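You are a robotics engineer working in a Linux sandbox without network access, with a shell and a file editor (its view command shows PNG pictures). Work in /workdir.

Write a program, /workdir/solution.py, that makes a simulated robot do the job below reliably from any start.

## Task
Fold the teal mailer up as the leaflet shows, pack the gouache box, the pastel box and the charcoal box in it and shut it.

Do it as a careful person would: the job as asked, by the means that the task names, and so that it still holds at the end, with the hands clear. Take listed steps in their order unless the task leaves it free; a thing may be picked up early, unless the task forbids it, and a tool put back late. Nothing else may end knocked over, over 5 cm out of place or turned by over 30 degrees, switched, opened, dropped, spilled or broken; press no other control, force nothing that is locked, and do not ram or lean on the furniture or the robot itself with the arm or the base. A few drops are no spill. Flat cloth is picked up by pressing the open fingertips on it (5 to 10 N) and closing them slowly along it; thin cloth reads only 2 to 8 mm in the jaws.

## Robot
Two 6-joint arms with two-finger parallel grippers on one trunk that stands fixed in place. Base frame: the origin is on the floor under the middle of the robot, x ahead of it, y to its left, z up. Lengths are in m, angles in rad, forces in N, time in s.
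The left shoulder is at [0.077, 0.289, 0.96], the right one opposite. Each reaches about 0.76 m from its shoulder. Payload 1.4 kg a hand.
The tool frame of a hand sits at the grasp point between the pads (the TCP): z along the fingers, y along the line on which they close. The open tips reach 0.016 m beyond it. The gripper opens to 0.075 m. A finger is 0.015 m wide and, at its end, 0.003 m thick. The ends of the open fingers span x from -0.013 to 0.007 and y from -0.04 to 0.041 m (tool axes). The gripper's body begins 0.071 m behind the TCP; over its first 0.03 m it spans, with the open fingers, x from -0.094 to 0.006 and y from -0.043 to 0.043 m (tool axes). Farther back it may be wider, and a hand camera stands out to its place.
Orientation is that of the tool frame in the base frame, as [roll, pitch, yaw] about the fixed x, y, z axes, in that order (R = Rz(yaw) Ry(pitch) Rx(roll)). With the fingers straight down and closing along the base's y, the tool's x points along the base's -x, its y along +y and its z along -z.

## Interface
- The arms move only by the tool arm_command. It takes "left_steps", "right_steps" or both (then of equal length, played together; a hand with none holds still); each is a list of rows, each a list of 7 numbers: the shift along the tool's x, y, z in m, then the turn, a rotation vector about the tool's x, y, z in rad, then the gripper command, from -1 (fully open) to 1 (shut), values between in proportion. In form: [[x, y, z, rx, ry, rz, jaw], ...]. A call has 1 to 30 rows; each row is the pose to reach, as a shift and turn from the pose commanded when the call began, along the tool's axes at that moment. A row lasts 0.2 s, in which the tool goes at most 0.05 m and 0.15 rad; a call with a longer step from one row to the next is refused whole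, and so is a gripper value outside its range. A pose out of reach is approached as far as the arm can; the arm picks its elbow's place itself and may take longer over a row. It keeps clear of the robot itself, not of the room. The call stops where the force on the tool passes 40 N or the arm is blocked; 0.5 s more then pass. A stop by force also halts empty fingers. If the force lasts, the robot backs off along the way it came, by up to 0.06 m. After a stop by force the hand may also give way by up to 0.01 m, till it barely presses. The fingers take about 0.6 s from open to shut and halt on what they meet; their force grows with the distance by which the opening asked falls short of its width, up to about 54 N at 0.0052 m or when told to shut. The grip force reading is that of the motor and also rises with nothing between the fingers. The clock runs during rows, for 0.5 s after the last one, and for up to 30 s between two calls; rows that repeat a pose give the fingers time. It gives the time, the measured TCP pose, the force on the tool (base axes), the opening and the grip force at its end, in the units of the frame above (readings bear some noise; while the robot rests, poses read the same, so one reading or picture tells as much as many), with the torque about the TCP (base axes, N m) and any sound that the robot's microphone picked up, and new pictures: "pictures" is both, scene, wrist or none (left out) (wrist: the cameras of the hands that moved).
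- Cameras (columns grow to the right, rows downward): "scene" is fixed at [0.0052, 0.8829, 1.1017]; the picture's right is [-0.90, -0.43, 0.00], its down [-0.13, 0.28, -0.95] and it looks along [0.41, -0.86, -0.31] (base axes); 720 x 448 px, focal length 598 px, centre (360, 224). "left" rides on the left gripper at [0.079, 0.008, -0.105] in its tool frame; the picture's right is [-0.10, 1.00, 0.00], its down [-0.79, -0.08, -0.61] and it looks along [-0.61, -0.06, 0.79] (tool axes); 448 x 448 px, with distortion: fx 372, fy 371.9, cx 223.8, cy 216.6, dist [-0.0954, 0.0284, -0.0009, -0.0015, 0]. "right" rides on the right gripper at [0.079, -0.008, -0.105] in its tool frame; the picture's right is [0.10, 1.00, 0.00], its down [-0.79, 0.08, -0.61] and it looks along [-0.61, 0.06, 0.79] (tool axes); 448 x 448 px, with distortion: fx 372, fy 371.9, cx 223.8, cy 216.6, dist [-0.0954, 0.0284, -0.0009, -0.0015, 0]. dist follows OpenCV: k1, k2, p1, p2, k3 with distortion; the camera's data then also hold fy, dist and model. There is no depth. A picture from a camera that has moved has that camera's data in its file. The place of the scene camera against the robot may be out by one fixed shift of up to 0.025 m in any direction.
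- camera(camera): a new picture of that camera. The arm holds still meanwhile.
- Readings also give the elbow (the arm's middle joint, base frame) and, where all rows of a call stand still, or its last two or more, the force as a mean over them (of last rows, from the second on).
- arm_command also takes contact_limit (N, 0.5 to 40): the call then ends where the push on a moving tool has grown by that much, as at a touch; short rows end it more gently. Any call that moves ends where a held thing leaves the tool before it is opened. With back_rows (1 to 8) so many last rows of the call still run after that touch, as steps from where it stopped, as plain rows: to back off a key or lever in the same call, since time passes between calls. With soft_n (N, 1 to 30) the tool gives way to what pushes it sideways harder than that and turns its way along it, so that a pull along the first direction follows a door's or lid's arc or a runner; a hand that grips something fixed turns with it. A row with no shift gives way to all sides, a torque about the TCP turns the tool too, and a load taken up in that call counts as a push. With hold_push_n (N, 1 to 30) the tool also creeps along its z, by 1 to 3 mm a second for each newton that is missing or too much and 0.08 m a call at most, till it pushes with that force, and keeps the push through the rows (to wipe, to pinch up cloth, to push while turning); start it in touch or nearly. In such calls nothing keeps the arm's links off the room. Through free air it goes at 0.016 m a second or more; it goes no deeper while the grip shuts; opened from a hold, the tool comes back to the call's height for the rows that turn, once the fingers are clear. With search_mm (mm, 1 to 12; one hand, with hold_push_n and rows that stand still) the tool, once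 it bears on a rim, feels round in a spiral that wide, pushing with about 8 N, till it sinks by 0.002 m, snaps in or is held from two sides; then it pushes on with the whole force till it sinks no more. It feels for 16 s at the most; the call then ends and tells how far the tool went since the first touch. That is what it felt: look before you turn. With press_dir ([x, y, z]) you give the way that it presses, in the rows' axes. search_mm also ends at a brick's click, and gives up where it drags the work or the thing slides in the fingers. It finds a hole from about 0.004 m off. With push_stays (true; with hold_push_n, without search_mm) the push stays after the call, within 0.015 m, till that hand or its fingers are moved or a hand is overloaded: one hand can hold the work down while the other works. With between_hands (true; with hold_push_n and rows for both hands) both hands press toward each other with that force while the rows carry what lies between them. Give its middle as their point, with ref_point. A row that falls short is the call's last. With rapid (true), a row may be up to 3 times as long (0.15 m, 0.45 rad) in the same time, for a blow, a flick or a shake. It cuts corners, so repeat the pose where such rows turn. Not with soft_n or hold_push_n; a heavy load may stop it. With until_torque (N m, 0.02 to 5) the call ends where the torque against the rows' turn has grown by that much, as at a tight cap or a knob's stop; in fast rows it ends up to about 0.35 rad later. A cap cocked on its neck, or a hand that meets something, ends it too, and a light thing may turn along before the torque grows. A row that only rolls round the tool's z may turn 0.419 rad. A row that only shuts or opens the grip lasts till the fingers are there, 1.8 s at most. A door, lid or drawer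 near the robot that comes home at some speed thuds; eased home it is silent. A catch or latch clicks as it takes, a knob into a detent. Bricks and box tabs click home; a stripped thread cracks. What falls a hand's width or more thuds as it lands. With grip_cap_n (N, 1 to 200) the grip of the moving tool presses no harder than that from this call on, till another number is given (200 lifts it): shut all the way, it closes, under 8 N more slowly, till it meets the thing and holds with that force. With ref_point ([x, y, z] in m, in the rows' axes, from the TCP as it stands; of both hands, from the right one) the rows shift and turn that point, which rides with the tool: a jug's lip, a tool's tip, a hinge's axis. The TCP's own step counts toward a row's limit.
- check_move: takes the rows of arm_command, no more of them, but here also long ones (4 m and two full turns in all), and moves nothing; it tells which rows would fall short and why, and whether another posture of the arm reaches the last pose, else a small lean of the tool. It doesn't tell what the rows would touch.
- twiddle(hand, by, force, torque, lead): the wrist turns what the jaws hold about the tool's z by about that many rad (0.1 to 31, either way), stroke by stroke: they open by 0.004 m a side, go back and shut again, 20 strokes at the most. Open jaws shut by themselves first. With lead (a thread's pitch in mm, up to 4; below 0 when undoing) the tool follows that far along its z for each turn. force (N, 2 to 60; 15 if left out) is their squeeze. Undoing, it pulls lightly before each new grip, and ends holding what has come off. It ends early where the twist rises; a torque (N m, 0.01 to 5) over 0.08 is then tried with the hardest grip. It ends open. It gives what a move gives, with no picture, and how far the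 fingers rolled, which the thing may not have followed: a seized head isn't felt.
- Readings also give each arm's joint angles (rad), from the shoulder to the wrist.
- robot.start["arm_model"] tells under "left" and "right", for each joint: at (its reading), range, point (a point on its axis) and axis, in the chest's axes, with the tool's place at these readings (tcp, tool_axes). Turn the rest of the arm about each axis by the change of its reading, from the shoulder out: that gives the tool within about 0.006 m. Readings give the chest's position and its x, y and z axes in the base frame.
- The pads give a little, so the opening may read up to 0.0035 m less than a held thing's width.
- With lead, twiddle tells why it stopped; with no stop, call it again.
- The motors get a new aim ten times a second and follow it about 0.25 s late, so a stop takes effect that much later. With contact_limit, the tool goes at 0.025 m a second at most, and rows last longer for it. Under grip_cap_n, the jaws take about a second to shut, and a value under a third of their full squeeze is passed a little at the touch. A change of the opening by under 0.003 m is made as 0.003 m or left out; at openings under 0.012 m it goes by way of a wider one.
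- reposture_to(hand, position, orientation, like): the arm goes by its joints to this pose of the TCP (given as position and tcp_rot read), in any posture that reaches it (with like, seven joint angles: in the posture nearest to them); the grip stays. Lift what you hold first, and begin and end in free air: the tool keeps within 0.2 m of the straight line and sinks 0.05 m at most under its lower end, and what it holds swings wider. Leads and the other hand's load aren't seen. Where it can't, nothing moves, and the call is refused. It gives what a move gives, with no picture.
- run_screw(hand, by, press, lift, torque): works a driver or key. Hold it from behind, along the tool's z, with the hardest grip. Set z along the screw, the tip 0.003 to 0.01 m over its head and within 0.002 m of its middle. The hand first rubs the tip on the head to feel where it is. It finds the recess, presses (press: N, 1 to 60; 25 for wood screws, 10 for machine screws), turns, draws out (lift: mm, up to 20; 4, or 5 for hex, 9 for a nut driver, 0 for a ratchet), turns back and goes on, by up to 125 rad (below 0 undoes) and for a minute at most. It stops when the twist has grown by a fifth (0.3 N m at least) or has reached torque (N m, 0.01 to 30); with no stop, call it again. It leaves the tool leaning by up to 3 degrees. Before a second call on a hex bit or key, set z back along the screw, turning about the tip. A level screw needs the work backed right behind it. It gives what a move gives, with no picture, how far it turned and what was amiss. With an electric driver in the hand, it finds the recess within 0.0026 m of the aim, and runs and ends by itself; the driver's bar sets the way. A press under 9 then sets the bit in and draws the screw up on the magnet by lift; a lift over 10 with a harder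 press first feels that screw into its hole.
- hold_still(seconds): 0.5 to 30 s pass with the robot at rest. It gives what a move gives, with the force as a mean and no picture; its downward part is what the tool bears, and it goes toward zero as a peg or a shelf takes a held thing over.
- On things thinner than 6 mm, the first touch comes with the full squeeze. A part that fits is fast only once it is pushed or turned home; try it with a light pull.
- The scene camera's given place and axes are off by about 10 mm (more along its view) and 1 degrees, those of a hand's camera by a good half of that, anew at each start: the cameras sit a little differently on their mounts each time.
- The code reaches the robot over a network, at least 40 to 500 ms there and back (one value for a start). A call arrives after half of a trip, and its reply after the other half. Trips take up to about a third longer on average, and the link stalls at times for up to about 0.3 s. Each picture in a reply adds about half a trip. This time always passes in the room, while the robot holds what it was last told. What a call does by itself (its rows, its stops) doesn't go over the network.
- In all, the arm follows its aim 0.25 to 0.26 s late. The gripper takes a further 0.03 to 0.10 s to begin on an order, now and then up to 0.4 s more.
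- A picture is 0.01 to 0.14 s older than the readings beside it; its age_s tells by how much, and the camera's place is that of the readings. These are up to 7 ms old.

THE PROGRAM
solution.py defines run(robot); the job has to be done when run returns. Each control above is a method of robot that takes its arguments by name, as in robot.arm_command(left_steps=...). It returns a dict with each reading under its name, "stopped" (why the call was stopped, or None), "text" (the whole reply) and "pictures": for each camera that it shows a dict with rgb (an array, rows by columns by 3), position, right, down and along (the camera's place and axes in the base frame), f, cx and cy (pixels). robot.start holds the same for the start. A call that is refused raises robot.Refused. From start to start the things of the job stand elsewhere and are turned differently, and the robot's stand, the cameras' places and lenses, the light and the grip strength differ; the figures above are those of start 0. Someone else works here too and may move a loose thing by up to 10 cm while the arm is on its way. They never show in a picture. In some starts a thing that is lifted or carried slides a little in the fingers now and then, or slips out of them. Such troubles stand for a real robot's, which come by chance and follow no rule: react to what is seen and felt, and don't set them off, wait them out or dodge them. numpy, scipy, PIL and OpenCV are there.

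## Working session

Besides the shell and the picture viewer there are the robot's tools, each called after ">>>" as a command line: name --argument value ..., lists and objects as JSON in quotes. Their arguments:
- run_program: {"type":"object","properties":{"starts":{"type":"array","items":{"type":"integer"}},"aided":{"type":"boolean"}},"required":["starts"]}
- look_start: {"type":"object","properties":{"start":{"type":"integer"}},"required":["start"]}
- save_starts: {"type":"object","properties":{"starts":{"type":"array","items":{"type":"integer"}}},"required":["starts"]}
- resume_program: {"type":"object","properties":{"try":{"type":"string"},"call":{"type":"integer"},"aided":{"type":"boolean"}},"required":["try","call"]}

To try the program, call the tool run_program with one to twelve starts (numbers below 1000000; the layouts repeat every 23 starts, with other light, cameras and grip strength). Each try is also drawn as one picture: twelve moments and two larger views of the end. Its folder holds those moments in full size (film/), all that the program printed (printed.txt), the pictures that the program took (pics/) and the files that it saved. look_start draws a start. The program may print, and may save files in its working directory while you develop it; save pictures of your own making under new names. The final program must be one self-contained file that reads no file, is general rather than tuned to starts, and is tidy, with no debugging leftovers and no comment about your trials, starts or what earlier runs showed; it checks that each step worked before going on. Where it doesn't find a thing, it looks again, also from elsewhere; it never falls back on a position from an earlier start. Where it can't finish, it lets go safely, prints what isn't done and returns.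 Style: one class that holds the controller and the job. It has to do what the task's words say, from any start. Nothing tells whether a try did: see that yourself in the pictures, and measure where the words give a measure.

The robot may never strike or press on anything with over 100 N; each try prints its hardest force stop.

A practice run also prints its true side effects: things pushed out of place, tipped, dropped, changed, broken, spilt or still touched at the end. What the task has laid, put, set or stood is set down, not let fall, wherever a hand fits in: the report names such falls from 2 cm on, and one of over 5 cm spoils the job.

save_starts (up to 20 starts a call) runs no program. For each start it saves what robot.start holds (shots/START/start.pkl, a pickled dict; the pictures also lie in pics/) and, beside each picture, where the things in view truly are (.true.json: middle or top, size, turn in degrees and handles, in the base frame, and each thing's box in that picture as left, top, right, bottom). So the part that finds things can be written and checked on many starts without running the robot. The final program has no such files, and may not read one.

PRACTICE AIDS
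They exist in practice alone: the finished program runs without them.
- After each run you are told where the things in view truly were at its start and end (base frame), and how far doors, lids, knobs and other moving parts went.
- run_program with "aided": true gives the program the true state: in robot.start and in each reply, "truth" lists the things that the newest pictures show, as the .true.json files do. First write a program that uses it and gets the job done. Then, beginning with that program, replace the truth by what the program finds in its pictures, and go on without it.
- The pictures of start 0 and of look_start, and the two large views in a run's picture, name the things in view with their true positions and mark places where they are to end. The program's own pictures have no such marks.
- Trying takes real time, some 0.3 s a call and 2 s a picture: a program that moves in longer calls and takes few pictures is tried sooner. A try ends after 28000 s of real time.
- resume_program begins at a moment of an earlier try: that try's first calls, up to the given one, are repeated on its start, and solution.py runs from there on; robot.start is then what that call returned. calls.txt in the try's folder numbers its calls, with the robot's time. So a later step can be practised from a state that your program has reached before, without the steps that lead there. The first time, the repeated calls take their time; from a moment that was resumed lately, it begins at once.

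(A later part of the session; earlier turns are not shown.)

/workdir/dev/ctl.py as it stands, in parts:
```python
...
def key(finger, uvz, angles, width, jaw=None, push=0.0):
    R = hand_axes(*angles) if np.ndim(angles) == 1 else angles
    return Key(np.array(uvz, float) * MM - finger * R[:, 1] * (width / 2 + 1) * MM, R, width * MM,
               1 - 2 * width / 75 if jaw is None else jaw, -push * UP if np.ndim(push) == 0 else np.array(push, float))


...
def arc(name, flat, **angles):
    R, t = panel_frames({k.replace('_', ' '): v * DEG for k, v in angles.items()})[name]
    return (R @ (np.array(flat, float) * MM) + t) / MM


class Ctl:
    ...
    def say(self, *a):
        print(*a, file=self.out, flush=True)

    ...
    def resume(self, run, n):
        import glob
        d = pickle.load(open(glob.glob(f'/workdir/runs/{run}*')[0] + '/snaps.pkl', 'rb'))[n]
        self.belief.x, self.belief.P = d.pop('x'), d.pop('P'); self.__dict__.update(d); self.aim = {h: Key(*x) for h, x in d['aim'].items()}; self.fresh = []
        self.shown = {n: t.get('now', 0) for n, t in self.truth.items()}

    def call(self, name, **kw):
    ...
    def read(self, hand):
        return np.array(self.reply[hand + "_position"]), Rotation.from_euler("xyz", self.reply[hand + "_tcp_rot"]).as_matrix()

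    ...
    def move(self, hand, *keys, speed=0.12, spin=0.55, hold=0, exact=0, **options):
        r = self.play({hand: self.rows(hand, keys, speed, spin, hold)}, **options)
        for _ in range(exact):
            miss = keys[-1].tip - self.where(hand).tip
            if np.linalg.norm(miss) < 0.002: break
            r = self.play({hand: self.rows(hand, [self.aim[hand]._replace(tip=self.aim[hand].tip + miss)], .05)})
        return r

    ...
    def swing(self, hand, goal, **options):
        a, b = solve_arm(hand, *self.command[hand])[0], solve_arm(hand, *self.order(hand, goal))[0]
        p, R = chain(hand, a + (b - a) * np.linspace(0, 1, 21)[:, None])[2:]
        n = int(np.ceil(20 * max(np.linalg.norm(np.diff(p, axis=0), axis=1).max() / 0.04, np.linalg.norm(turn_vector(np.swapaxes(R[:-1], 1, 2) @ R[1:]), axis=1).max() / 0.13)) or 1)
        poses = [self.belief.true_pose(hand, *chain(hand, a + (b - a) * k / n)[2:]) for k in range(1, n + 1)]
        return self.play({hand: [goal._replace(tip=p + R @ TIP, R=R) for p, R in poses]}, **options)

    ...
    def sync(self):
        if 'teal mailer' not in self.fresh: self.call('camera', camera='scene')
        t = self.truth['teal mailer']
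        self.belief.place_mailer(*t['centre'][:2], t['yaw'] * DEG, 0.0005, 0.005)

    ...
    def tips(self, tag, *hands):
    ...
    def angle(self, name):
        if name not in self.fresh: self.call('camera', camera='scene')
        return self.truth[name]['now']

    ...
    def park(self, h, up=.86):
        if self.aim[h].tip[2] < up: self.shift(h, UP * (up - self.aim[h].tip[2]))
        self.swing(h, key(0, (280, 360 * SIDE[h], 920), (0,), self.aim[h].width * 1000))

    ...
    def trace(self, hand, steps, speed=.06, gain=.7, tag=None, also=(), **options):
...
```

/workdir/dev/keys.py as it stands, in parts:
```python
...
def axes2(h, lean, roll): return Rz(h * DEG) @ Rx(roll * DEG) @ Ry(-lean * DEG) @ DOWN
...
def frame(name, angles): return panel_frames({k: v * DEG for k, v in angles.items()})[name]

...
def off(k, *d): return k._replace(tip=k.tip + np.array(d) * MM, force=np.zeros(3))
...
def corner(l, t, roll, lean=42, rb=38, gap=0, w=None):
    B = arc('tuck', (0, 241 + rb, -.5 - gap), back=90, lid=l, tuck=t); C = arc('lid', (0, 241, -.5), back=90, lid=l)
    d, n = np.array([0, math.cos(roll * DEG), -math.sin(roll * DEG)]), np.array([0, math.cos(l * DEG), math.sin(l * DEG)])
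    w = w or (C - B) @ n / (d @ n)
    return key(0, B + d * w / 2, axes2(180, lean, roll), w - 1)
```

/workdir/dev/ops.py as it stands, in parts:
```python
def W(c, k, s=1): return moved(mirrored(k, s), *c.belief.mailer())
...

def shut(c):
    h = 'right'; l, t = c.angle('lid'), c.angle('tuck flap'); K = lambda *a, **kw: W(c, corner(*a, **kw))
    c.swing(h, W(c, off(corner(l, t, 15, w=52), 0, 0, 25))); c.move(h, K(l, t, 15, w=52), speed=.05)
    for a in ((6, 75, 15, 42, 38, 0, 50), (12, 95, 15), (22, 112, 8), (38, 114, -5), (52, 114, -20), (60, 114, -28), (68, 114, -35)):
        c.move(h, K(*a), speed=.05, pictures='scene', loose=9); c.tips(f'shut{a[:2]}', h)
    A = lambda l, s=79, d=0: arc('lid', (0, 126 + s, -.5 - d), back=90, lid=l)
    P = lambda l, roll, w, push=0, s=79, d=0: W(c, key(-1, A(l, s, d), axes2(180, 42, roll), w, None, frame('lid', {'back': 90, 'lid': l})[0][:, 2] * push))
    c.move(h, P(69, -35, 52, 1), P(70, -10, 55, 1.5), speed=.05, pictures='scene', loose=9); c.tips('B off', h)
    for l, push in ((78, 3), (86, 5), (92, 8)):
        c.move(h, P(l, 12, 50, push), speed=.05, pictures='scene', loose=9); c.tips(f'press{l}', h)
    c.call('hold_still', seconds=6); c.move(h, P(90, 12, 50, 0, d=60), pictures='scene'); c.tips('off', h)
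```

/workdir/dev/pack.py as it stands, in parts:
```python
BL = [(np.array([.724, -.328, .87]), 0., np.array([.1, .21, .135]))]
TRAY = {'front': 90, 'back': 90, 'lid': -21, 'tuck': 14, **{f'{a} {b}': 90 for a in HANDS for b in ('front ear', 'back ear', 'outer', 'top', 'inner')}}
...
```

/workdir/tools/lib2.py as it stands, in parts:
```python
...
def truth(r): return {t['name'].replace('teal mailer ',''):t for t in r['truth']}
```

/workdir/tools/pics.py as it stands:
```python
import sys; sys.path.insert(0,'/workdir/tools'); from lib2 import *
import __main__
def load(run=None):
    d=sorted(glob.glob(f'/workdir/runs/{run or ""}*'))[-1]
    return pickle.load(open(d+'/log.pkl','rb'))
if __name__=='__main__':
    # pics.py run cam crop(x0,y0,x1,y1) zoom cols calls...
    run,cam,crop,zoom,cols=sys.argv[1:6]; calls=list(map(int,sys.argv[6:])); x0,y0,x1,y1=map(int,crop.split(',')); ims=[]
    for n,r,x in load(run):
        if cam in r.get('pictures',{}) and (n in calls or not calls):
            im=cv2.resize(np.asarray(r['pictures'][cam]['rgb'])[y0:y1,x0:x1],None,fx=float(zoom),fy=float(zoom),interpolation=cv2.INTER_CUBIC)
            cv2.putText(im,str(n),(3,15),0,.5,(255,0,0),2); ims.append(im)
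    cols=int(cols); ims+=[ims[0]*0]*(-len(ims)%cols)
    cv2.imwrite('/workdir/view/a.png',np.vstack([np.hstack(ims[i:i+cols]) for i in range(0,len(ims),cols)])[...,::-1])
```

View /workdir/view/a.png

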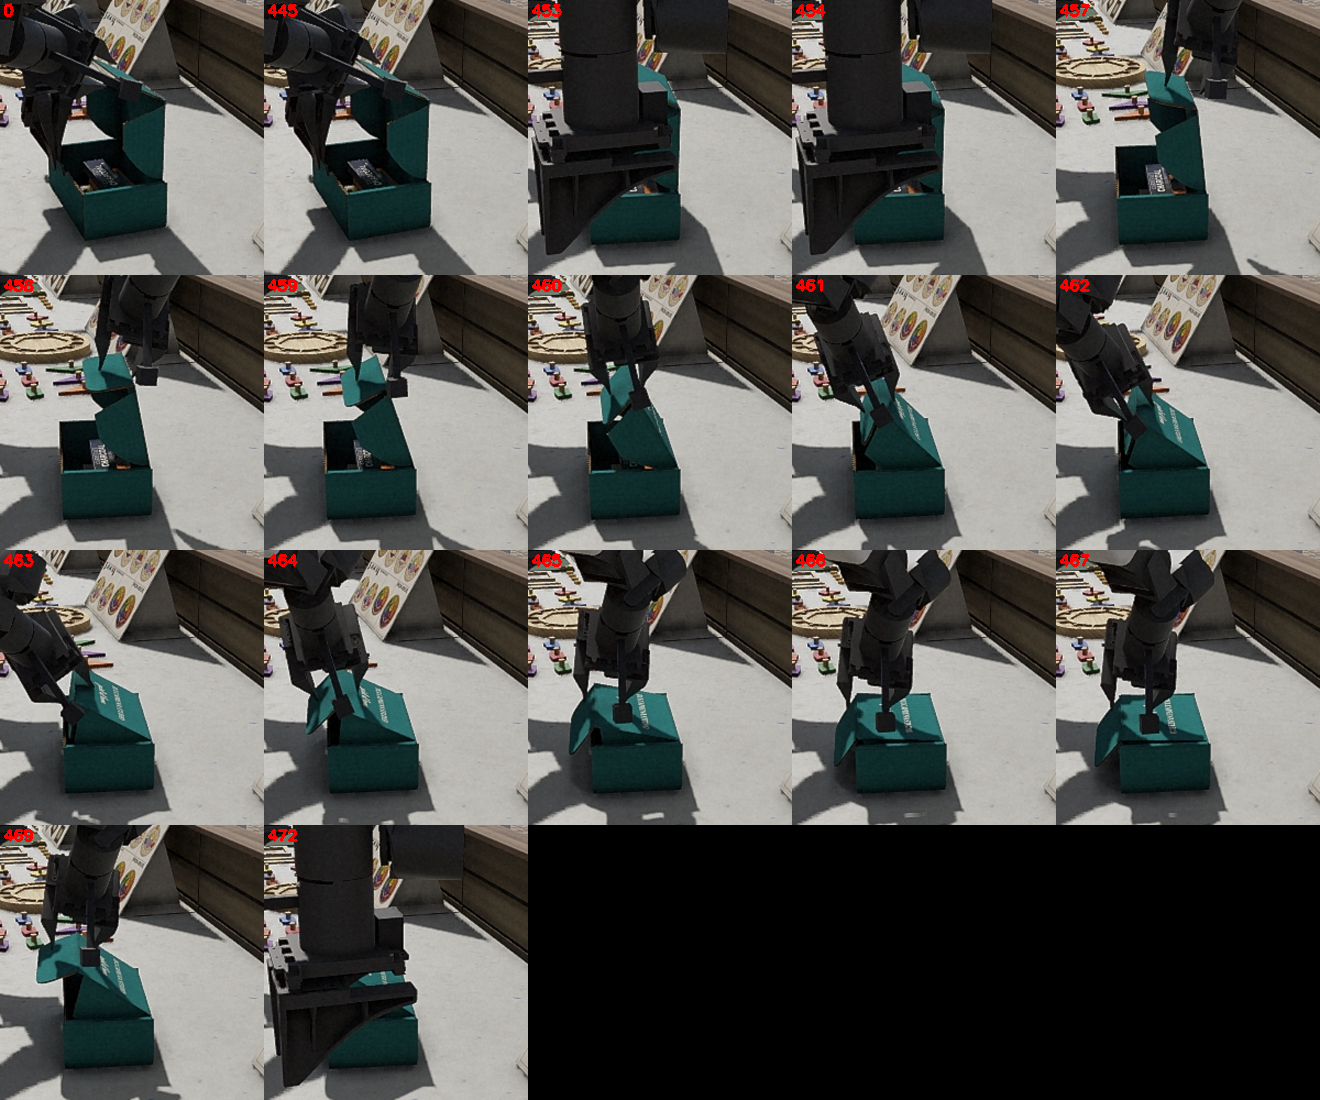

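```bash
cd /workdir && python3 - <<'E'
s=open('dev/ops.py').read()
s=s[:s.index('def shut')]+'''def shut(c):
    h = 'right'; l, t = c.angle('lid'), c.angle('tuck flap')
    def K(l, t, roll, w=None, f=1):
        k = corner(l, t, roll, w=w); A = {'back': 90, 'lid': l, 'tuck': t}
        return W(c, k._replace(force=f * (frame('tuck', A)[0][:, 2] * 2.6 + frame('lid', A)[0][:, 2] * 1.6 * (t > 90)))), np.eye(3)
    c.swing(h, W(c, off(corner(l, t, 15, w=52), 0, 0, 25))); c.move(h, K(l, t, 15, 52, 0)[0], speed=.05)
    c.trace(h, [K(6, 78, 15, 50, .5), K(12, 95, 15), K(22, 110, 8), K(36, 112, -5), K(48, 112, -16), K(56, 112, -24), K(63, 112, -31), K(71, 112, -36)], speed=.05, tag='c', loose=9)
    A = lambda l, s=79, d=0: arc('lid', (0, 126 + s, -.5 - d), back=90, lid=l)
    P = lambda l, roll, w, push=0, s=79, d=0: W(c, key(-1, A(l, s, d), axes2(180, 42, roll), w, None, frame('lid', {'back': 90, 'lid': l})[0][:, 2] * push))
    c.move(h, P(72, -25, 47, 3), P(74, -10, 52, 3), speed=.05, pictures='scene', loose=9); c.tips('B off', h)
    for l, push in ((80, 4), (87, 6), (92, 9)):
        c.move(h, P(l, 12, 50, push), speed=.05, pictures='scene', loose=9); c.tips(f'press{l}', h)
    c.call('hold_still', seconds=6); c.move(h, P(90, 12, 50, 0, d=60), pictures='scene'); c.tips('off', h)
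'''
open('dev/ops.py','w').write(s)
E
cat > dev/e37.py <<'E'
def exp(c):
    c.resume('053', 454); c.blocks = BL; c.S = {**TRAY, 'lid': -2, 'tuck': 64, 'left wing': 92, 'right wing': 92}; c.sync()
    shut(c); c.park('right'); c.call('hold_still', seconds=20); c.call('camera', camera='scene'); c.tips('end')
    c.say({n: t['now'] for n, t in c.truth.items() if 'now' in t})
E
./mk dev/keys.py dev/ops.py dev/plan.py dev/pack.py dev/e37.py
```

```text
(no output)
```

>>> resume_program --try "053_start1" --call 454 --aided true

```text
start 1: the program ran to its end; ended at 907 s after 22 calls; force stops 0; side effects: none; picture: runs/054_start1/film.png
truly, at the start (base frame, m): teal mailer middle [0.419, 0.068, 0.741], turned -85.0 degrees; gouache box middle [0.509, -0.245, 0.748], turned -118.0 degrees; teal mailer inside top [0.423, 0.069, 0.743], turned -85.0 degrees; pastel box middle [0.284, -0.202, 0.748], turned 100.0 degrees; charcoal box middle [0.386, -0.265, 0.748], turned -82.0 degrees; teal mailer front wall middle [0.328, 0.06, 0.741], turned to 0.0 degrees (shut 90.0, open 0.0); teal mailer right inner wall middle [0.439, -0.136, 0.741], turned to 0.0 degrees (shut 90.0, open 0.0); teal mailer right front ear middle [0.34, -0.061, 0.741], turned to -0.0 degrees (shut 90.0, open 0.0); teal mailer right wall top middle [0.435, -0.1, 0.741], turned to 0.0 degrees (shut 90.0, open 0.0); teal mailer left front ear middle [0.317, 0.18, 0.741], turned to -0.0 degrees (shut 90.0, open 0.0); teal mailer right outer wall middle [0.432, -0.063, 0.741], turned to -0.0 degrees (shut 90.0, open 0.0); teal mailer left outer wall middle [0.407, 0.2, 0.741], turned to -0.0 degrees (shut 90.0, open 0.0); teal mailer right back ear middle [0.522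, -0.044, 0.741], turned to 0.0 degrees (shut 90.0, open 0.0); teal mailer left wall top middle [0.404, 0.236, 0.741], turned to 0.0 degrees (shut 90.0, open 0.0); teal mailer back wall middle [0.512, 0.077, 0.741], turned to -0.0 degrees (shut 90.0, open 0.0); leaflet middle [0.694, -0.328, 0.873], turned -90.0 degrees
truly, at the end (base frame, m): teal mailer middle [0.422, 0.023, 0.741], turned -98.0 degrees; violet segment middle [0.309, 0.479, 0.752], turned -101.0 degrees; vermilion segment middle [0.311, 0.567, 0.753], turned 79.0 degrees; red segment middle [0.379, 0.567, 0.752], turned 93.0 degrees; teal mailer left wall top middle [0.436, 0.117, 0.809], turned to 82.5 degrees (shut 90.0, open 0.0); magenta segment middle [0.309, 0.655, 0.753], turned -82.0 degrees; teal mailer left outer wall middle [0.436, 0.12, 0.775], turned to 89.6 degrees (shut 90.0, open 0.0); blue segment middle [0.377, 0.655, 0.752], turned -84.0 degrees; teal mailer right wall top middle [0.408, -0.071, 0.808], turned to 92.6 degrees (shut 90.0, open 0.0); teal mailer right outer wall middle [0.408, -0.075, 0.775], turned to 89.6 degrees (shut 90.0, open 0.0); teal mailer right lid wing middle [0.411, -0.062, 0.781], turned to 92.0 degrees (shut 90.0, open 0.0); teal mailer tuck flap middle [0.366, 0.031, 0.774], turned to 88.4 degrees (shut 90.0, open 0.0); teal mailer lid middle [0.422, 0.023, 0.806], turned to 91.2 degrees (shut 90.0, open 0.0); leaflet middle [0.694, -0.328, 0.873], turned -90.0 degrees
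truly, parts that move: teal mailer front wall turns from 90 (shut) to 0 (open) degrees: 0 at the start, 0 to 89.7 on the way, 89.2 at the end; teal mailer right inner wall turns from 90 (shut) to 0 (open) degrees: 0 at the start, 0 to 0 on the way, 0 at the end; teal mailer right front ear turns from 90 (shut) to 0 (open) degrees: -0 at the start, -0 to -0 on the way, -0 at the end; teal mailer right wall top turns from 90 (shut) to 0 (open) degrees: 0 at the start, 0 to 92.7 on the way, 92.6 at the end; teal mailer left front ear turns from 90 (shut) to 0 (open) degrees: -0 at the start, -0 to 89.5 on the way, 89.5 at the end; teal mailer right outer wall turns from 90 (shut) to 0 (open) degrees: -0 at the start, -0 to 89.6 on the way, 89.6 at the end; teal mailer left outer wall turns from 90 (shut) to 0 (open) degrees: -0 at the start, -0 to 89.6 on the way, 89.6 at the end; teal mailer right back ear turns from 90 (shut) to 0 (open) degrees: 0 at the start, 0 to 0 on the way, 0 at the end
```

```bash
cd /workdir && cat $(ls -d runs/* | tail -1)/log.txt; python3 tools/pics.py 054 scene 250,130,450,330 1.1 6
```

```text
c1 m[-1.  8.  3.] x[0. 0. 0.] #461 r:L1,-10,170 R1,35,156 A165,39,22 w45.3 g1 F-2,4,3 | 0,0,1 y0 t0 l=15 tf=92 
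c3 m[-0. -6. -4.] x[-0.  1.  0.] #463 r:L-0,-24,135 R0,20,139 A-176,42,-8 w42.3 g1 F-1,3,4 | 0,0,1 y0 t0 l=28 tf=117 
c5 m[ 2. -5. -4.] x[-1. -0. -1.] #465 r:L-2,-41,100 R-1,-0,119 A-160,38,-32 w42.6 g2 F-0,1,4 | 0,0,1 y0 t0 l=47 tf=121 
c7 m[ 3. -3. -6.] x[-1. -1. -1.] #467 r:L-3,-46,74 R-2,-9,101 A-152,33,-46 w43.7 g3 F1,-1,5 | -0,2,1 y0 t0 l=63 tf=119 
B off #468 r:L0,-70,82 R0,-17,92 A-171,41,-14 w52.4 g0 F3,-3,2 | -0,2,1 y0 t0 l=71 tf=103 
press80 #469 r:L2,-71,89 R2,-20,79 A170,40,15 w49.5 g0 F1,-2,2 | -0,1,1 y0 t0 l=82 tf=97 
press87 #470 r:L4,-71,76 R4,-21,66 A170,40,15 w49.5 g0 F1,-3,4 | -0,1,1 y0 t0 l=91 tf=88 
press92 #471 r:L5,-71,75 R5,-21,64 A170,39,15 w49.2 g0 F1,0,10 | -0,1,1 y0 t0 
off #473 r:L0,-71,140 R-0,-20,129 A170,41,16 w49.5 g0 F0,-2,-2 | -0,1,1 y0 t0 
route right 3 20
end #476 | -0,1,1 y0 t0 
{'front wall': 89.2, 'right inner wall': 86.2, 'right front ear': 89.5, 'right wall top': 92.6, 'left front ear': 89.5, 'right outer wall': 89.6, 'left outer wall': 89.6, 'right back ear': 89.5, 'left wall top': 82.5, 'back wall': 91.1, 'left inner wall': 96.8, 'left back ear': 89.5, 'lid': 91.2, 'left lid wing': 91.7, 'right lid wing': 92.0, 'tuck flap': 88.4}
```

View /workdir/view/a.png

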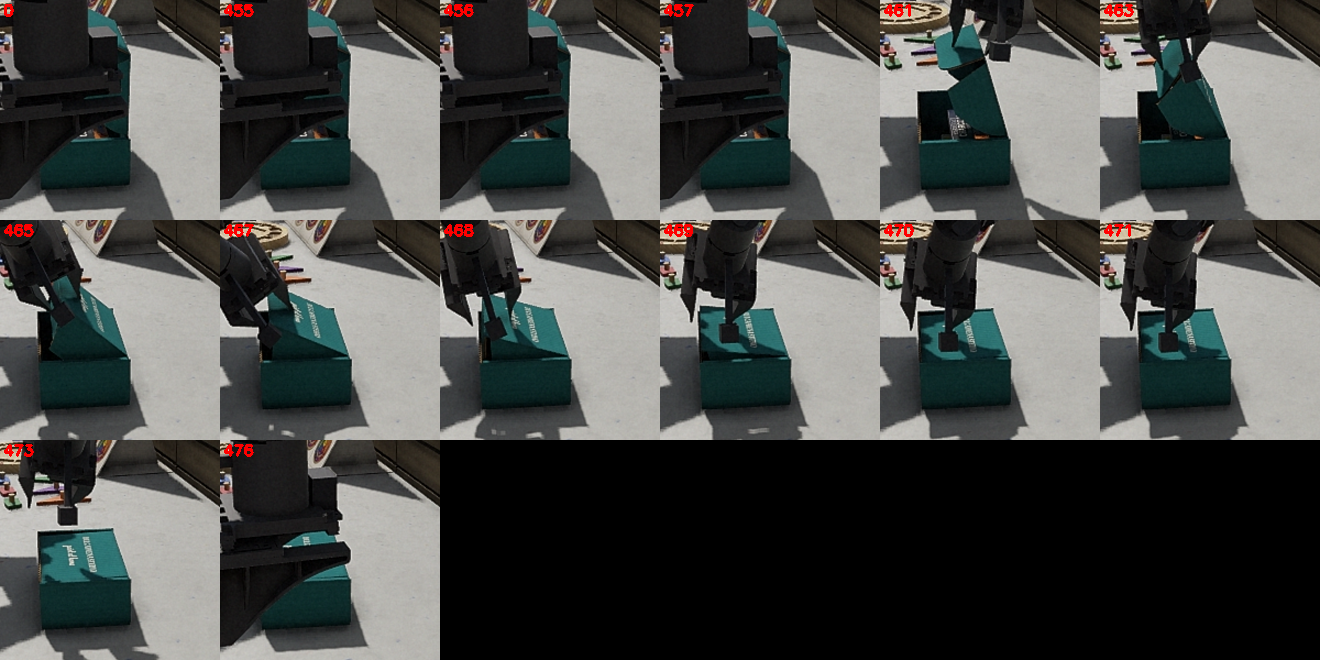

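```bash
cd /workdir
cat tools/lay.py tools/top.py tools/lib.py tools/lib2.py tools/t1.py; python3 - <<'E'
import json,glob
for n in range(23):
    T={}
    for f in glob.glob(f'/workdir/shots/{n}/pics/*.true.json'):
        for t in json.load(open(f))['things']: T[t['name']]=t
    g=lambda k: (f"{T[k]['centre'][0]:.2f},{T[k]['centre'][1]:+.2f},{T[k]['yaw']:4.0f}" if k in T else '-'*15)
    print(f'{n:2}',*[g(k) for k in ('teal mailer','leaflet','gouache box','pastel box','charcoal box')],sep=' | ')
E
```

```text
import sys,json,glob,cv2,numpy as np
sys.path.insert(0,'tools'); from lib2 import *
tiles=[]
for n in range(23):
    T={}
    for f in glob.glob(f'shots/{n}/pics/*.true.json'):
        for t in json.load(open(f))['things']: T[t['name']]=t
    im=np.full((210,280,3),255,np.uint8); S=200
    px=lambda p:np.int32(np.c_[140-np.asarray(p)[:,1]*S,200-np.asarray(p)[:,0]*S])
    for name,t in T.items():
        if name.startswith('teal mailer ') or 'size' not in t or 'centre' not in t: continue
        c=np.array(t['centre'][:2]); R=Rz(t.get('yaw',0)*DEG)[:2,:2]
        if name=='teal mailer':
            for P in PANELS.values(): cv2.polylines(im,[px(c+P[3]@R.T)],True,(140,140,0))
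        else:
            q=np.array([[1,1],[1,-1],[-1,-1],[-1,1]])*np.array(t['size'][:2])/2
            cv2.polylines(im,[px(c+q@R.T)],True,(0,0,255) if name.endswith(' box') else (0,0,0))
            if name=='leaflet':
                a=R@[1,0]; b=R@[0,1]
                for d in (-0.474,0.126): cv2.polylines(im,[px([c+b*d-a*2,c+b*d+a*2])],False,(150,150,150))
    cv2.polylines(im,[px([[0.17,-.45],[0.17,.45]])],False,(255,0,0))
    for s in(-1,1): cv2.circle(im,tuple(map(int,px([[.06,.3*s]])[0])),4,(255,0,0),-1)
    cv2.putText(im,str(n),(2,14),0,.5,(0,0,0)); cv2.rectangle(im,(0,0),(279,209),(200,200,200))
    m=T.get('teal mailer',{}); l=T.get('leaflet',{})
    print(n,m.get('centre',[0,0])[:2],m.get('yaw'),'|',l.get('centre',[0,0])[:2],l.get('yaw'))
    tiles.append(im)
tiles+=[tiles[0]*0]*2
cv2.imwrite('view/a.png',np.vstack([np.hstack(tiles[i:i+5]) for i in range(0,25,5)]))
import sys,pickle,cv2,numpy as np
sys.path.insert(0,'tools'); from lib2 import *
tiles=[]; S=200
Y,X=np.meshgrid((140-np.arange(280))/S,(200-np.arange(210))/S); P=np.stack([X,Y,X*0+.74],-1)
for n in range(23):
    st=pickle.load(open(f'shots/{n}/start.pkl','rb')); im=np.zeros((210,280,3),np.uint8)
    for cam in ('scene','right','left'):
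        p=st['pictures'][cam]; L=(P-p['position'])@np.array([p['right'],p['down'],p['along']]).T
        x,y=L[...,0]/L[...,2],L[...,1]/L[...,2]; r=x*x+y*y; g=1+(-.0954*r+.0284*r*r if cam!='scene' else 0)
        u,v=(x*g*p['f']+p['cx']).astype(np.float32),(y*g*p['f']+p['cy']).astype(np.float32); rgb=np.asarray(p['rgb'])
        ok=(L[...,2]>0)&(u>0)&(v>0)&(u<rgb.shape[1]-1)&(v<rgb.shape[0]-1)
        w=cv2.remap(rgb,u,v,cv2.INTER_LINEAR); ok&=w.astype(int).sum(2)>im.astype(int).sum(2)*.8
        im[ok]=w[ok]
    for s in(-1,1): cv2.circle(im,(int(140-.3*s*S),int(200-.06*S)),4,(0,0,255),-1)
    cv2.circle(im,(140,int(200-.38*S)),3,(255,0,0),-1)
    cv2.putText(im,str(n),(2,14),0,.5,(255,0,0),2); cv2.rectangle(im,(0,0),(279,209),(200,0,200)); tiles.append(im)
tiles+=[tiles[0]*0]*2
cv2.imwrite('view/a.png',np.vstack([np.hstack(tiles[i:i+5]) for i in range(0,25,5)])[...,::-1])
import math, pickle, json, sys, os, numpy as np, cv2
from scipy.spatial.transform import Rotation as Rot
np.set_printoptions(precision=4, suppress=True, linewidth=170)
exec(open('/workdir/dev/kin.py').read())
def Kd(c):
    K=np.array([[c['f'],0,c['cx']],[0,c.get('fy',c['f']),c['cy']],[0,0,1]]); d=np.array(c.get('dist',np.zeros(5)),float); return K,d
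def camRt(c):
    R=np.array([c['right'],c['down'],c['along']],float); u,_,v=np.linalg.svd(R); R=u@v; return R,-R@np.array(c['position'])
def proj(c,P,Rt=None):
    R,t=Rt or camRt(c); K,d=Kd(c)
    return cv2.projectPoints(np.ascontiguousarray(P,float).reshape(-1,1,3),cv2.Rodrigues(R)[0],t,K,d)[0].reshape(-1,2)
def truth(r):
    return {t['name'].replace('teal mailer ',''):t for t in r['truth']}
import os; os.environ['OMP_NUM_THREADS']='1'; os.environ['OPENBLAS_NUM_THREADS']='1'
import glob, sys, pickle, json
sys.path.insert(0,'/workdir/tools')
for f in sorted(glob.glob('/workdir/src/*.py')): exec(compile(open(f).read(),f,'exec'))
np.set_printoptions(precision=4, suppress=True, linewidth=170)
from mont import mont
def truth(r): return {t['name'].replace('teal mailer ',''):t for t in r['truth']}
exec(open('/workdir/tools/lib2.py').read())
import time
L=pickle.load(open('runs/005_start18/log.pkl','rb'))
T=truth(L[0])['teal mailer']; B=Belief(); B.place_mailer(T['centre'][0],T['centre'][1],T['yaw']*DEG,.0005,.005)
V={h:[View(h,r['pictures'][h],np.array(r[h+'_position']),Rotation.from_euler('xyz',r[h+'_tcp_rot']).as_matrix(),r[h+'_gripper_width']) for r in L[1:] if h in r['pictures']] for h in HANDS}
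for h in HANDS:
    for k,v in enumerate(V[h]):
        blind=cv2.dilate(cv2.morphologyEx(((v.teal<.15)&(v.light<.33*np.percentile(v.light,95))).astype(np.uint8),cv2.MORPH_OPEN,np.ones((7,7))),np.ones((3,3))).astype(np.float32)
        t=time.time(); a=B.true_pose(h,v.p,v.R)[0]; x,P,m=B.fit(v,blind); B.x,B.P=x,P
        if k<12: print(h,len(m),((B.true_pose(h,v.p,v.R)[0]-a)*1000).round(1),round(time.time()-t,2))
    print((B.x[ARM[h]]*1000).round(0))
    vs=[v for v in V[h] if v.opening>.05]; img=np.mean([v.light for v in vs],0); v=vs[0]
    place, axes = v.R.T @ (v.place - v.p), v.R.T @ v.axes; s=B.x[ARM[h]][27:]
    rays=[]
    for sy in (-1,1):
        g=v.pixels((TIP+[0,sy*.039,0]-place)@axes)[0]; t=fingertip_pixel(img,g); rays.append(turn(s[:3])@axes@v.rays([t])[0])
    from scipy.optimize import least_squares
    o=least_squares(lambda w:np.r_[np.cross(rays[0],w-[0,.039,0]-place-s[3:]),np.cross(rays[1],w+[0,.039,0]-place-s[3:])],np.zeros(3)); print('tip',o.x*1000,o.fun*1000)
    vs=[v for v in V[h] if v.opening<.05]; img=np.mean([v.light for v in vs],0)
    g=v.pixels((o.x-place-s[3:])@(turn(s[:3])@axes))[0]; print(g,fingertip_pixel(img,g))
 0 | 0.40,+0.20, -21 | --------------- | 0.48,-0.06, 106 | 0.52,-0.23,-174 | 0.32,-0.24, 154
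 1 | 0.42,+0.07, -85 | 0.69,-0.33, -90 | 0.51,-0.24,-118 | 0.28,-0.20, 100 | 0.39,-0.27, -82
 2 | 0.30,+0.17,-104 | --------------- | 0.48,-0.07, 156 | 0.27,-0.15, -83 | 0.42,-0.21,  47
 3 | 0.44,+0.11, -63 | --------------- | 0.54,-0.31,-178 | 0.41,-0.34,  30 | 0.45,-0.14, -25
 4 | 0.37,+0.18, -39 | --------------- | 0.33,-0.09,  29 | 0.32,-0.24,-105 | 0.45,-0.27, 138
 5 | 0.29,+0.20, -60 | --------------- | 0.59,+0.06, 150 | 0.64,-0.25,-135 | 0.62,-0.14,  69
 6 | 0.36,+0.12,-106 | --------------- | 0.48,-0.30,-166 | 0.27,-0.23,  -3 | 0.28,-0.38,-112
 7 | 0.41,+0.10,-101 | --------------- | 0.41,-0.22, 111 | 0.51,-0.29,-106 | 0.35,-0.41, -16
 8 | 0.42,+0.11, -79 | --------------- | 0.43,-0.33,  81 | 0.31,-0.13, -78 | 0.50,-0.21,  49
 9 | 0.36,+0.16, -84 | 0.68,-0.19, -91 | 0.43,-0.19, -92 | 0.30,-0.19,  59 | 0.42,-0.34, 176
10 | 0.30,+0.13, -23 | --------------- | 0.66,-0.04, 129 | 0.49,-0.15, 118 | 0.58,-0.07, -34
11 | 0.43,+0.23,  28 | --------------- | 0.45,-0.08, 154 | 0.52,-0.29, -74 | 0.41,-0.25, -25
12 | 0.46,+0.08, -69 | --------------- | 0.49,-0.36, 104 | 0.41,-0.39, -91 | 0.35,-0.20, 179
13 | 0.35,+0.09, -76 | --------------- | 0.51,-0.17, -27 | 0.37,-0.17,-135 | 0.41,-0.31,-148
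14 | 0.45,+0.15, -85 | --------------- | 0.60,-0.13,-138 | 0.52,-0.32, 154 | 0.49,-0.17, -86
15 | 0.33,+0.13, -24 | --------------- | 0.72,-0.10,  29 | 0.56,-0.22, -52 | 0.58,-0.09, 129
16 | 0.50,+0.14,   5 | --------------- | 0.50,-0.25,  27 | 0.49,-0.14,-131 | 0.31,-0.22,-103
17 | 0.43,-0.04, -56 | --------------- | 0.55,-0.27, 109 | 0.36,-0.33,  59 | 0.46,-0.34,-101
18 | 0.33,+0.04, -63 | --------------- | 0.45,-0.33, -38 | 0.32,-0.32,   6 | 0.41,-0.19,  28
19 | 0.51,+0.18,  13 | --------------- | 0.58,-0.09,  20 | 0.38,-0.05, -86 | 0.50,-0.24, -81
20 | 0.34,+0.18, -86 | --------------- | 0.49,-0.19, 172 | 0.30,-0.19,  -2 | 0.40,-0.24, -97
21 | 0.32,+0.18, -33 | --------------- | 0.57,-0.04, -87 | 0.44,-0.16, -40 | 0.47,-0.06, -43
22 | 0.49,+0.08, -53 | --------------- | 0.51,-0.41, 151 | 0.35,-0.34, 105 | 0.53,-0.26, 164
```

```bash
cd /workdir && python3 tools/top.py && python3 tools/lay.py >/dev/null && cp view/a.png view/b.png && python3 tools/top.py
```

```text
(no output)
```

View /workdir/view/a.png

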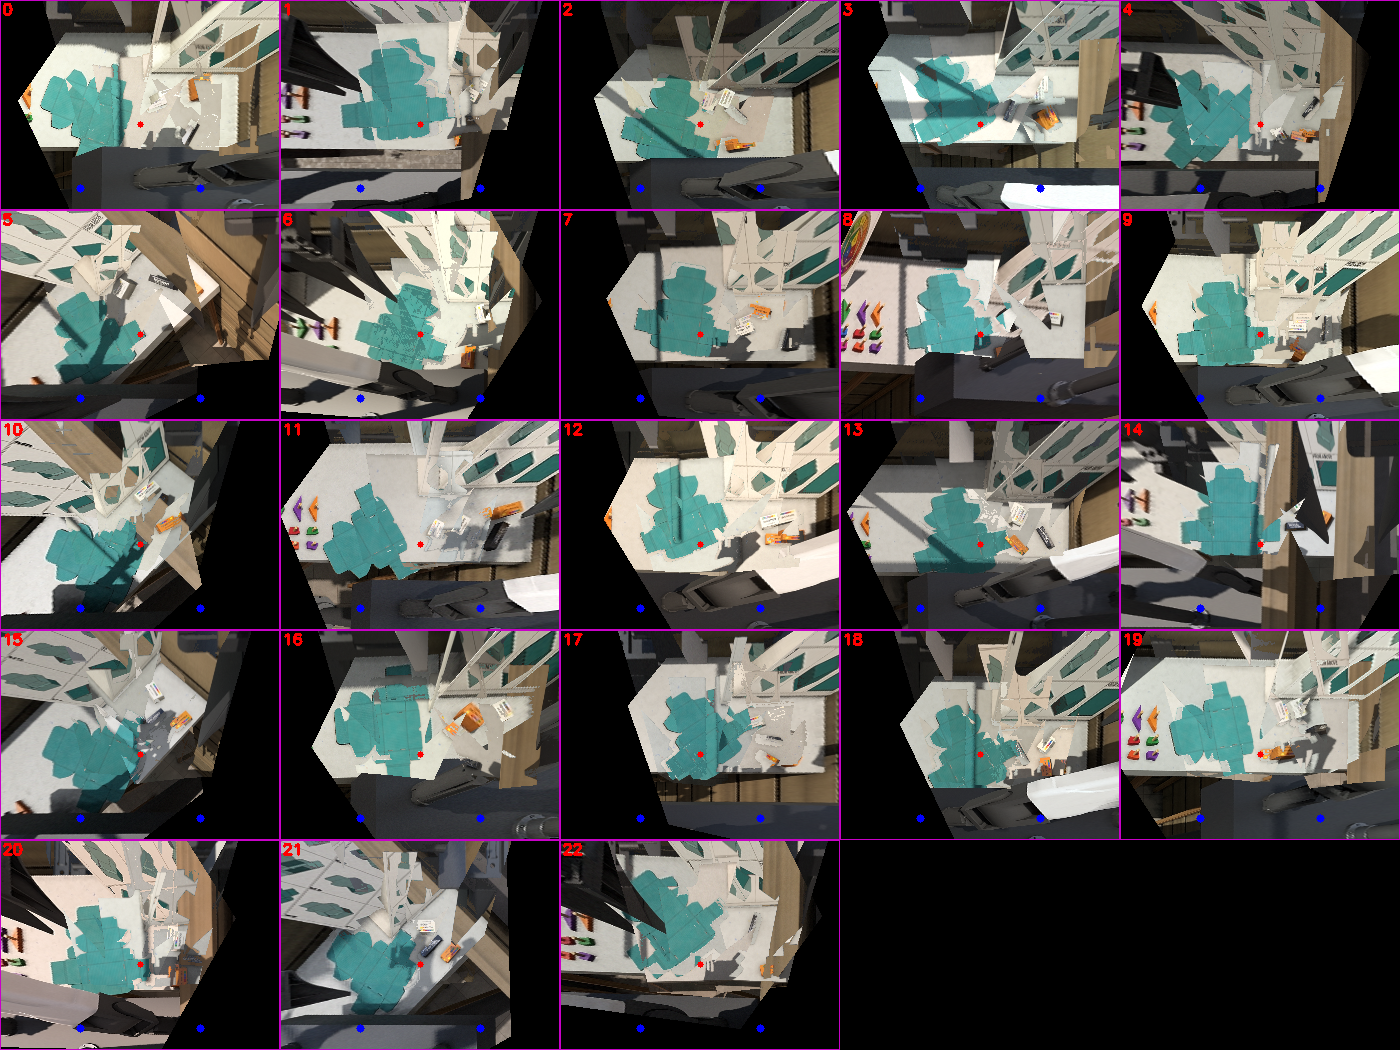

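View /workdir/view/b.png

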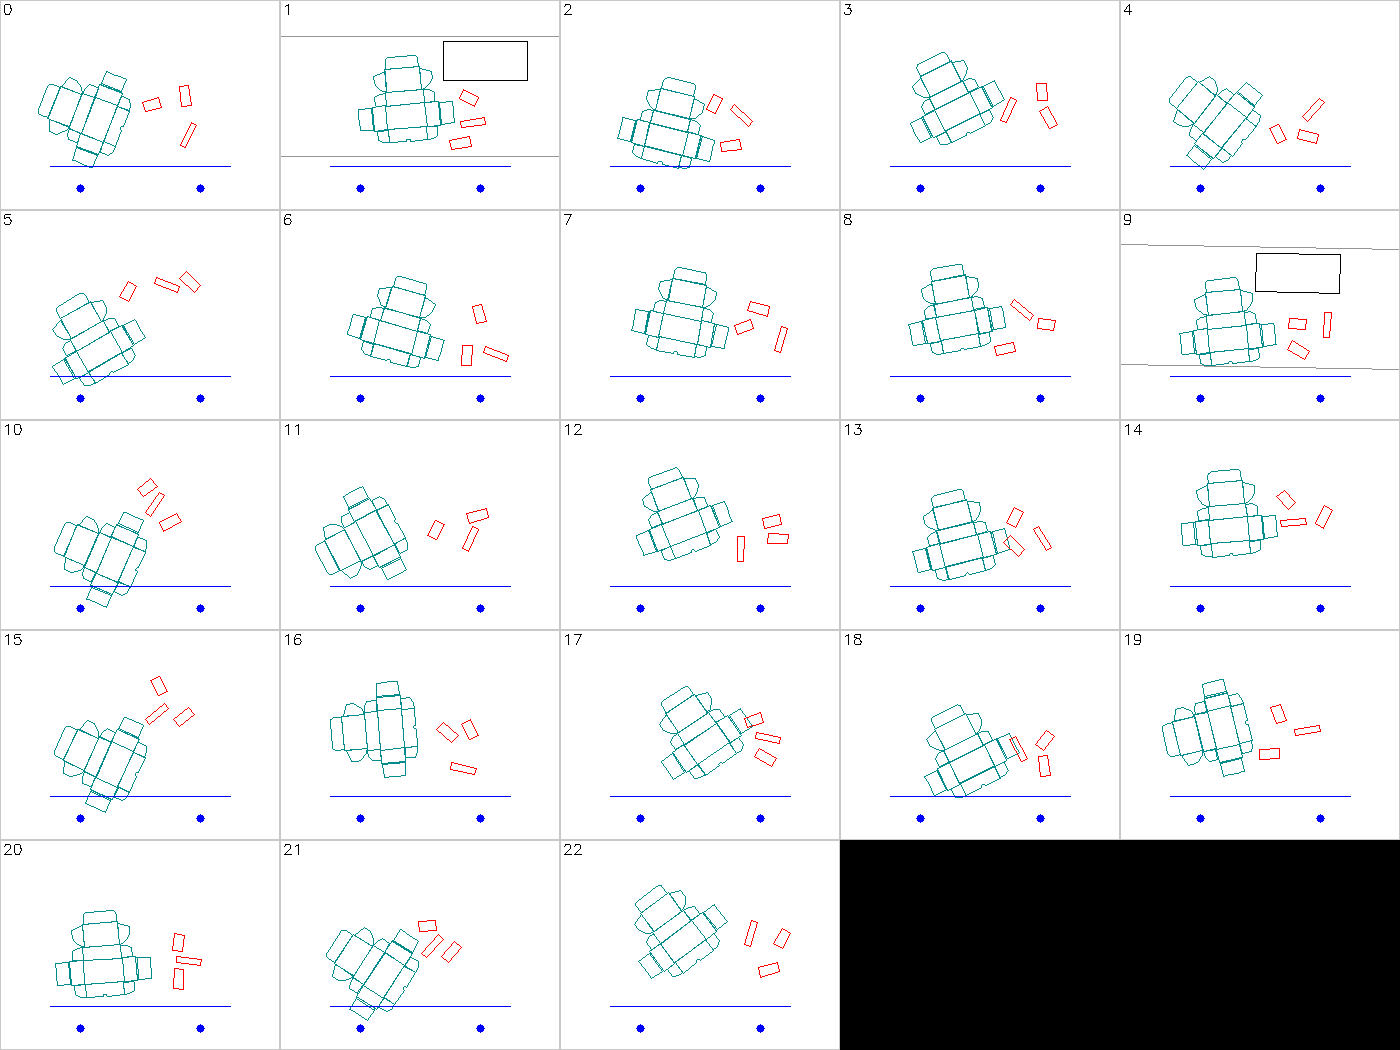

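```bash
cd /workdir && python3 - <<'E'
import json,glob,collections
for n in range(23):
    T={}
    for f in glob.glob(f'/workdir/shots/{n}/pics/*.true.json'):
        for t in json.load(open(f))['things']: T[t['name']]=t
    O=[(t['centre'][1],t) for k,t in T.items() if 'centre' in t and not k.startswith('teal') and not k.endswith(' box')]
    O.sort(key=lambda a:a[0])
    print(n,len(O),[(t['name'],*t['centre'][:2],t.get('yaw')) for _,t in O[:2]], [(T[k]['centre'][:2],T[k]['yaw']) for k in ('orange triangle',) if k in T])
E
python3 - <<'E'
import pickle
for n in (0,1,5,8,10,14,21):
    s=pickle.load(open(f'/workdir/shots/{n}/start.pkl','rb')); print(n,s['left_position'],s['right_position'],s['pictures']['scene']['position'],s['left_tcp_rot'])
E
```

```text
0 0 [] []
1 1 [('leaflet', 0.694, -0.328, -90.0)] []
2 0 [] []
3 0 [] []
4 0 [] []
5 0 [] []
6 0 [] []
7 0 [] []
8 0 [] []
9 1 [('leaflet', 0.684, -0.189, -91.0)] []
10 0 [] []
11 0 [] []
12 0 [] []
13 0 [] []
14 0 [] []
15 0 [] []
16 0 [] []
17 0 [] []
18 0 [] []
19 0 [] []
20 0 [] []
21 0 [] []
22 0 [] []
0 [0.3135, 0.1146, 0.9568] [0.266, -0.4563, 1.0246] [0.0052 0.8829 1.1017] [-3.138, 0.002, 3.14]
1 [0.2718, 0.0283, 0.9747] [0.3828, -0.2549, 0.9509] [ 0.2312 -0.8673  1.1933] [-3.141, 0.003, 3.138]
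5 [0.3295, 0.2182, 0.9563] [0.2768, -0.44, 0.9917] [ 0.4275 -0.8384  1.1257] [3.138, 0.002, -3.14]
8 [0.3239, 0.0833, 0.9514] [0.2401, -0.49, 1.0229] [-0.4612  1.2804  1.1533] [3.14, 0.002, 3.141]
10 [0.3068, 0.1294, 0.9832] [0.3079, -0.1228, 0.9562] [ 0.6483 -0.7407  1.1288] [3.139, -0.005, -3.141]
14 [0.306, 0.1348, 0.974] [0.2528, -0.4751, 1.0199] [-0.2746 -1.4289  1.4538] [-3.142, 0.002, 3.141]
21 [0.328, 0.2198, 0.9517] [0.3221, -0.0856, 0.9512] [ 0.494  -1.0406  1.3226] [3.138, 0.0, -3.141]
```

```bash
cd /workdir && python3 - <<'E'
import cv2,numpy as np,glob
ims=[cv2.resize(cv2.imread(glob.glob(f'shots/{n}/pics/*scene.png')[0]),(480,299),interpolation=cv2.INTER_AREA) for n in (0,2,9,5,10,15,21,22,12)]
cv2.imwrite('view/a.png',np.vstack([np.hstack(ims[i:i+3]) for i in (0,3,6)]))
E
```

```text
(no output)
```

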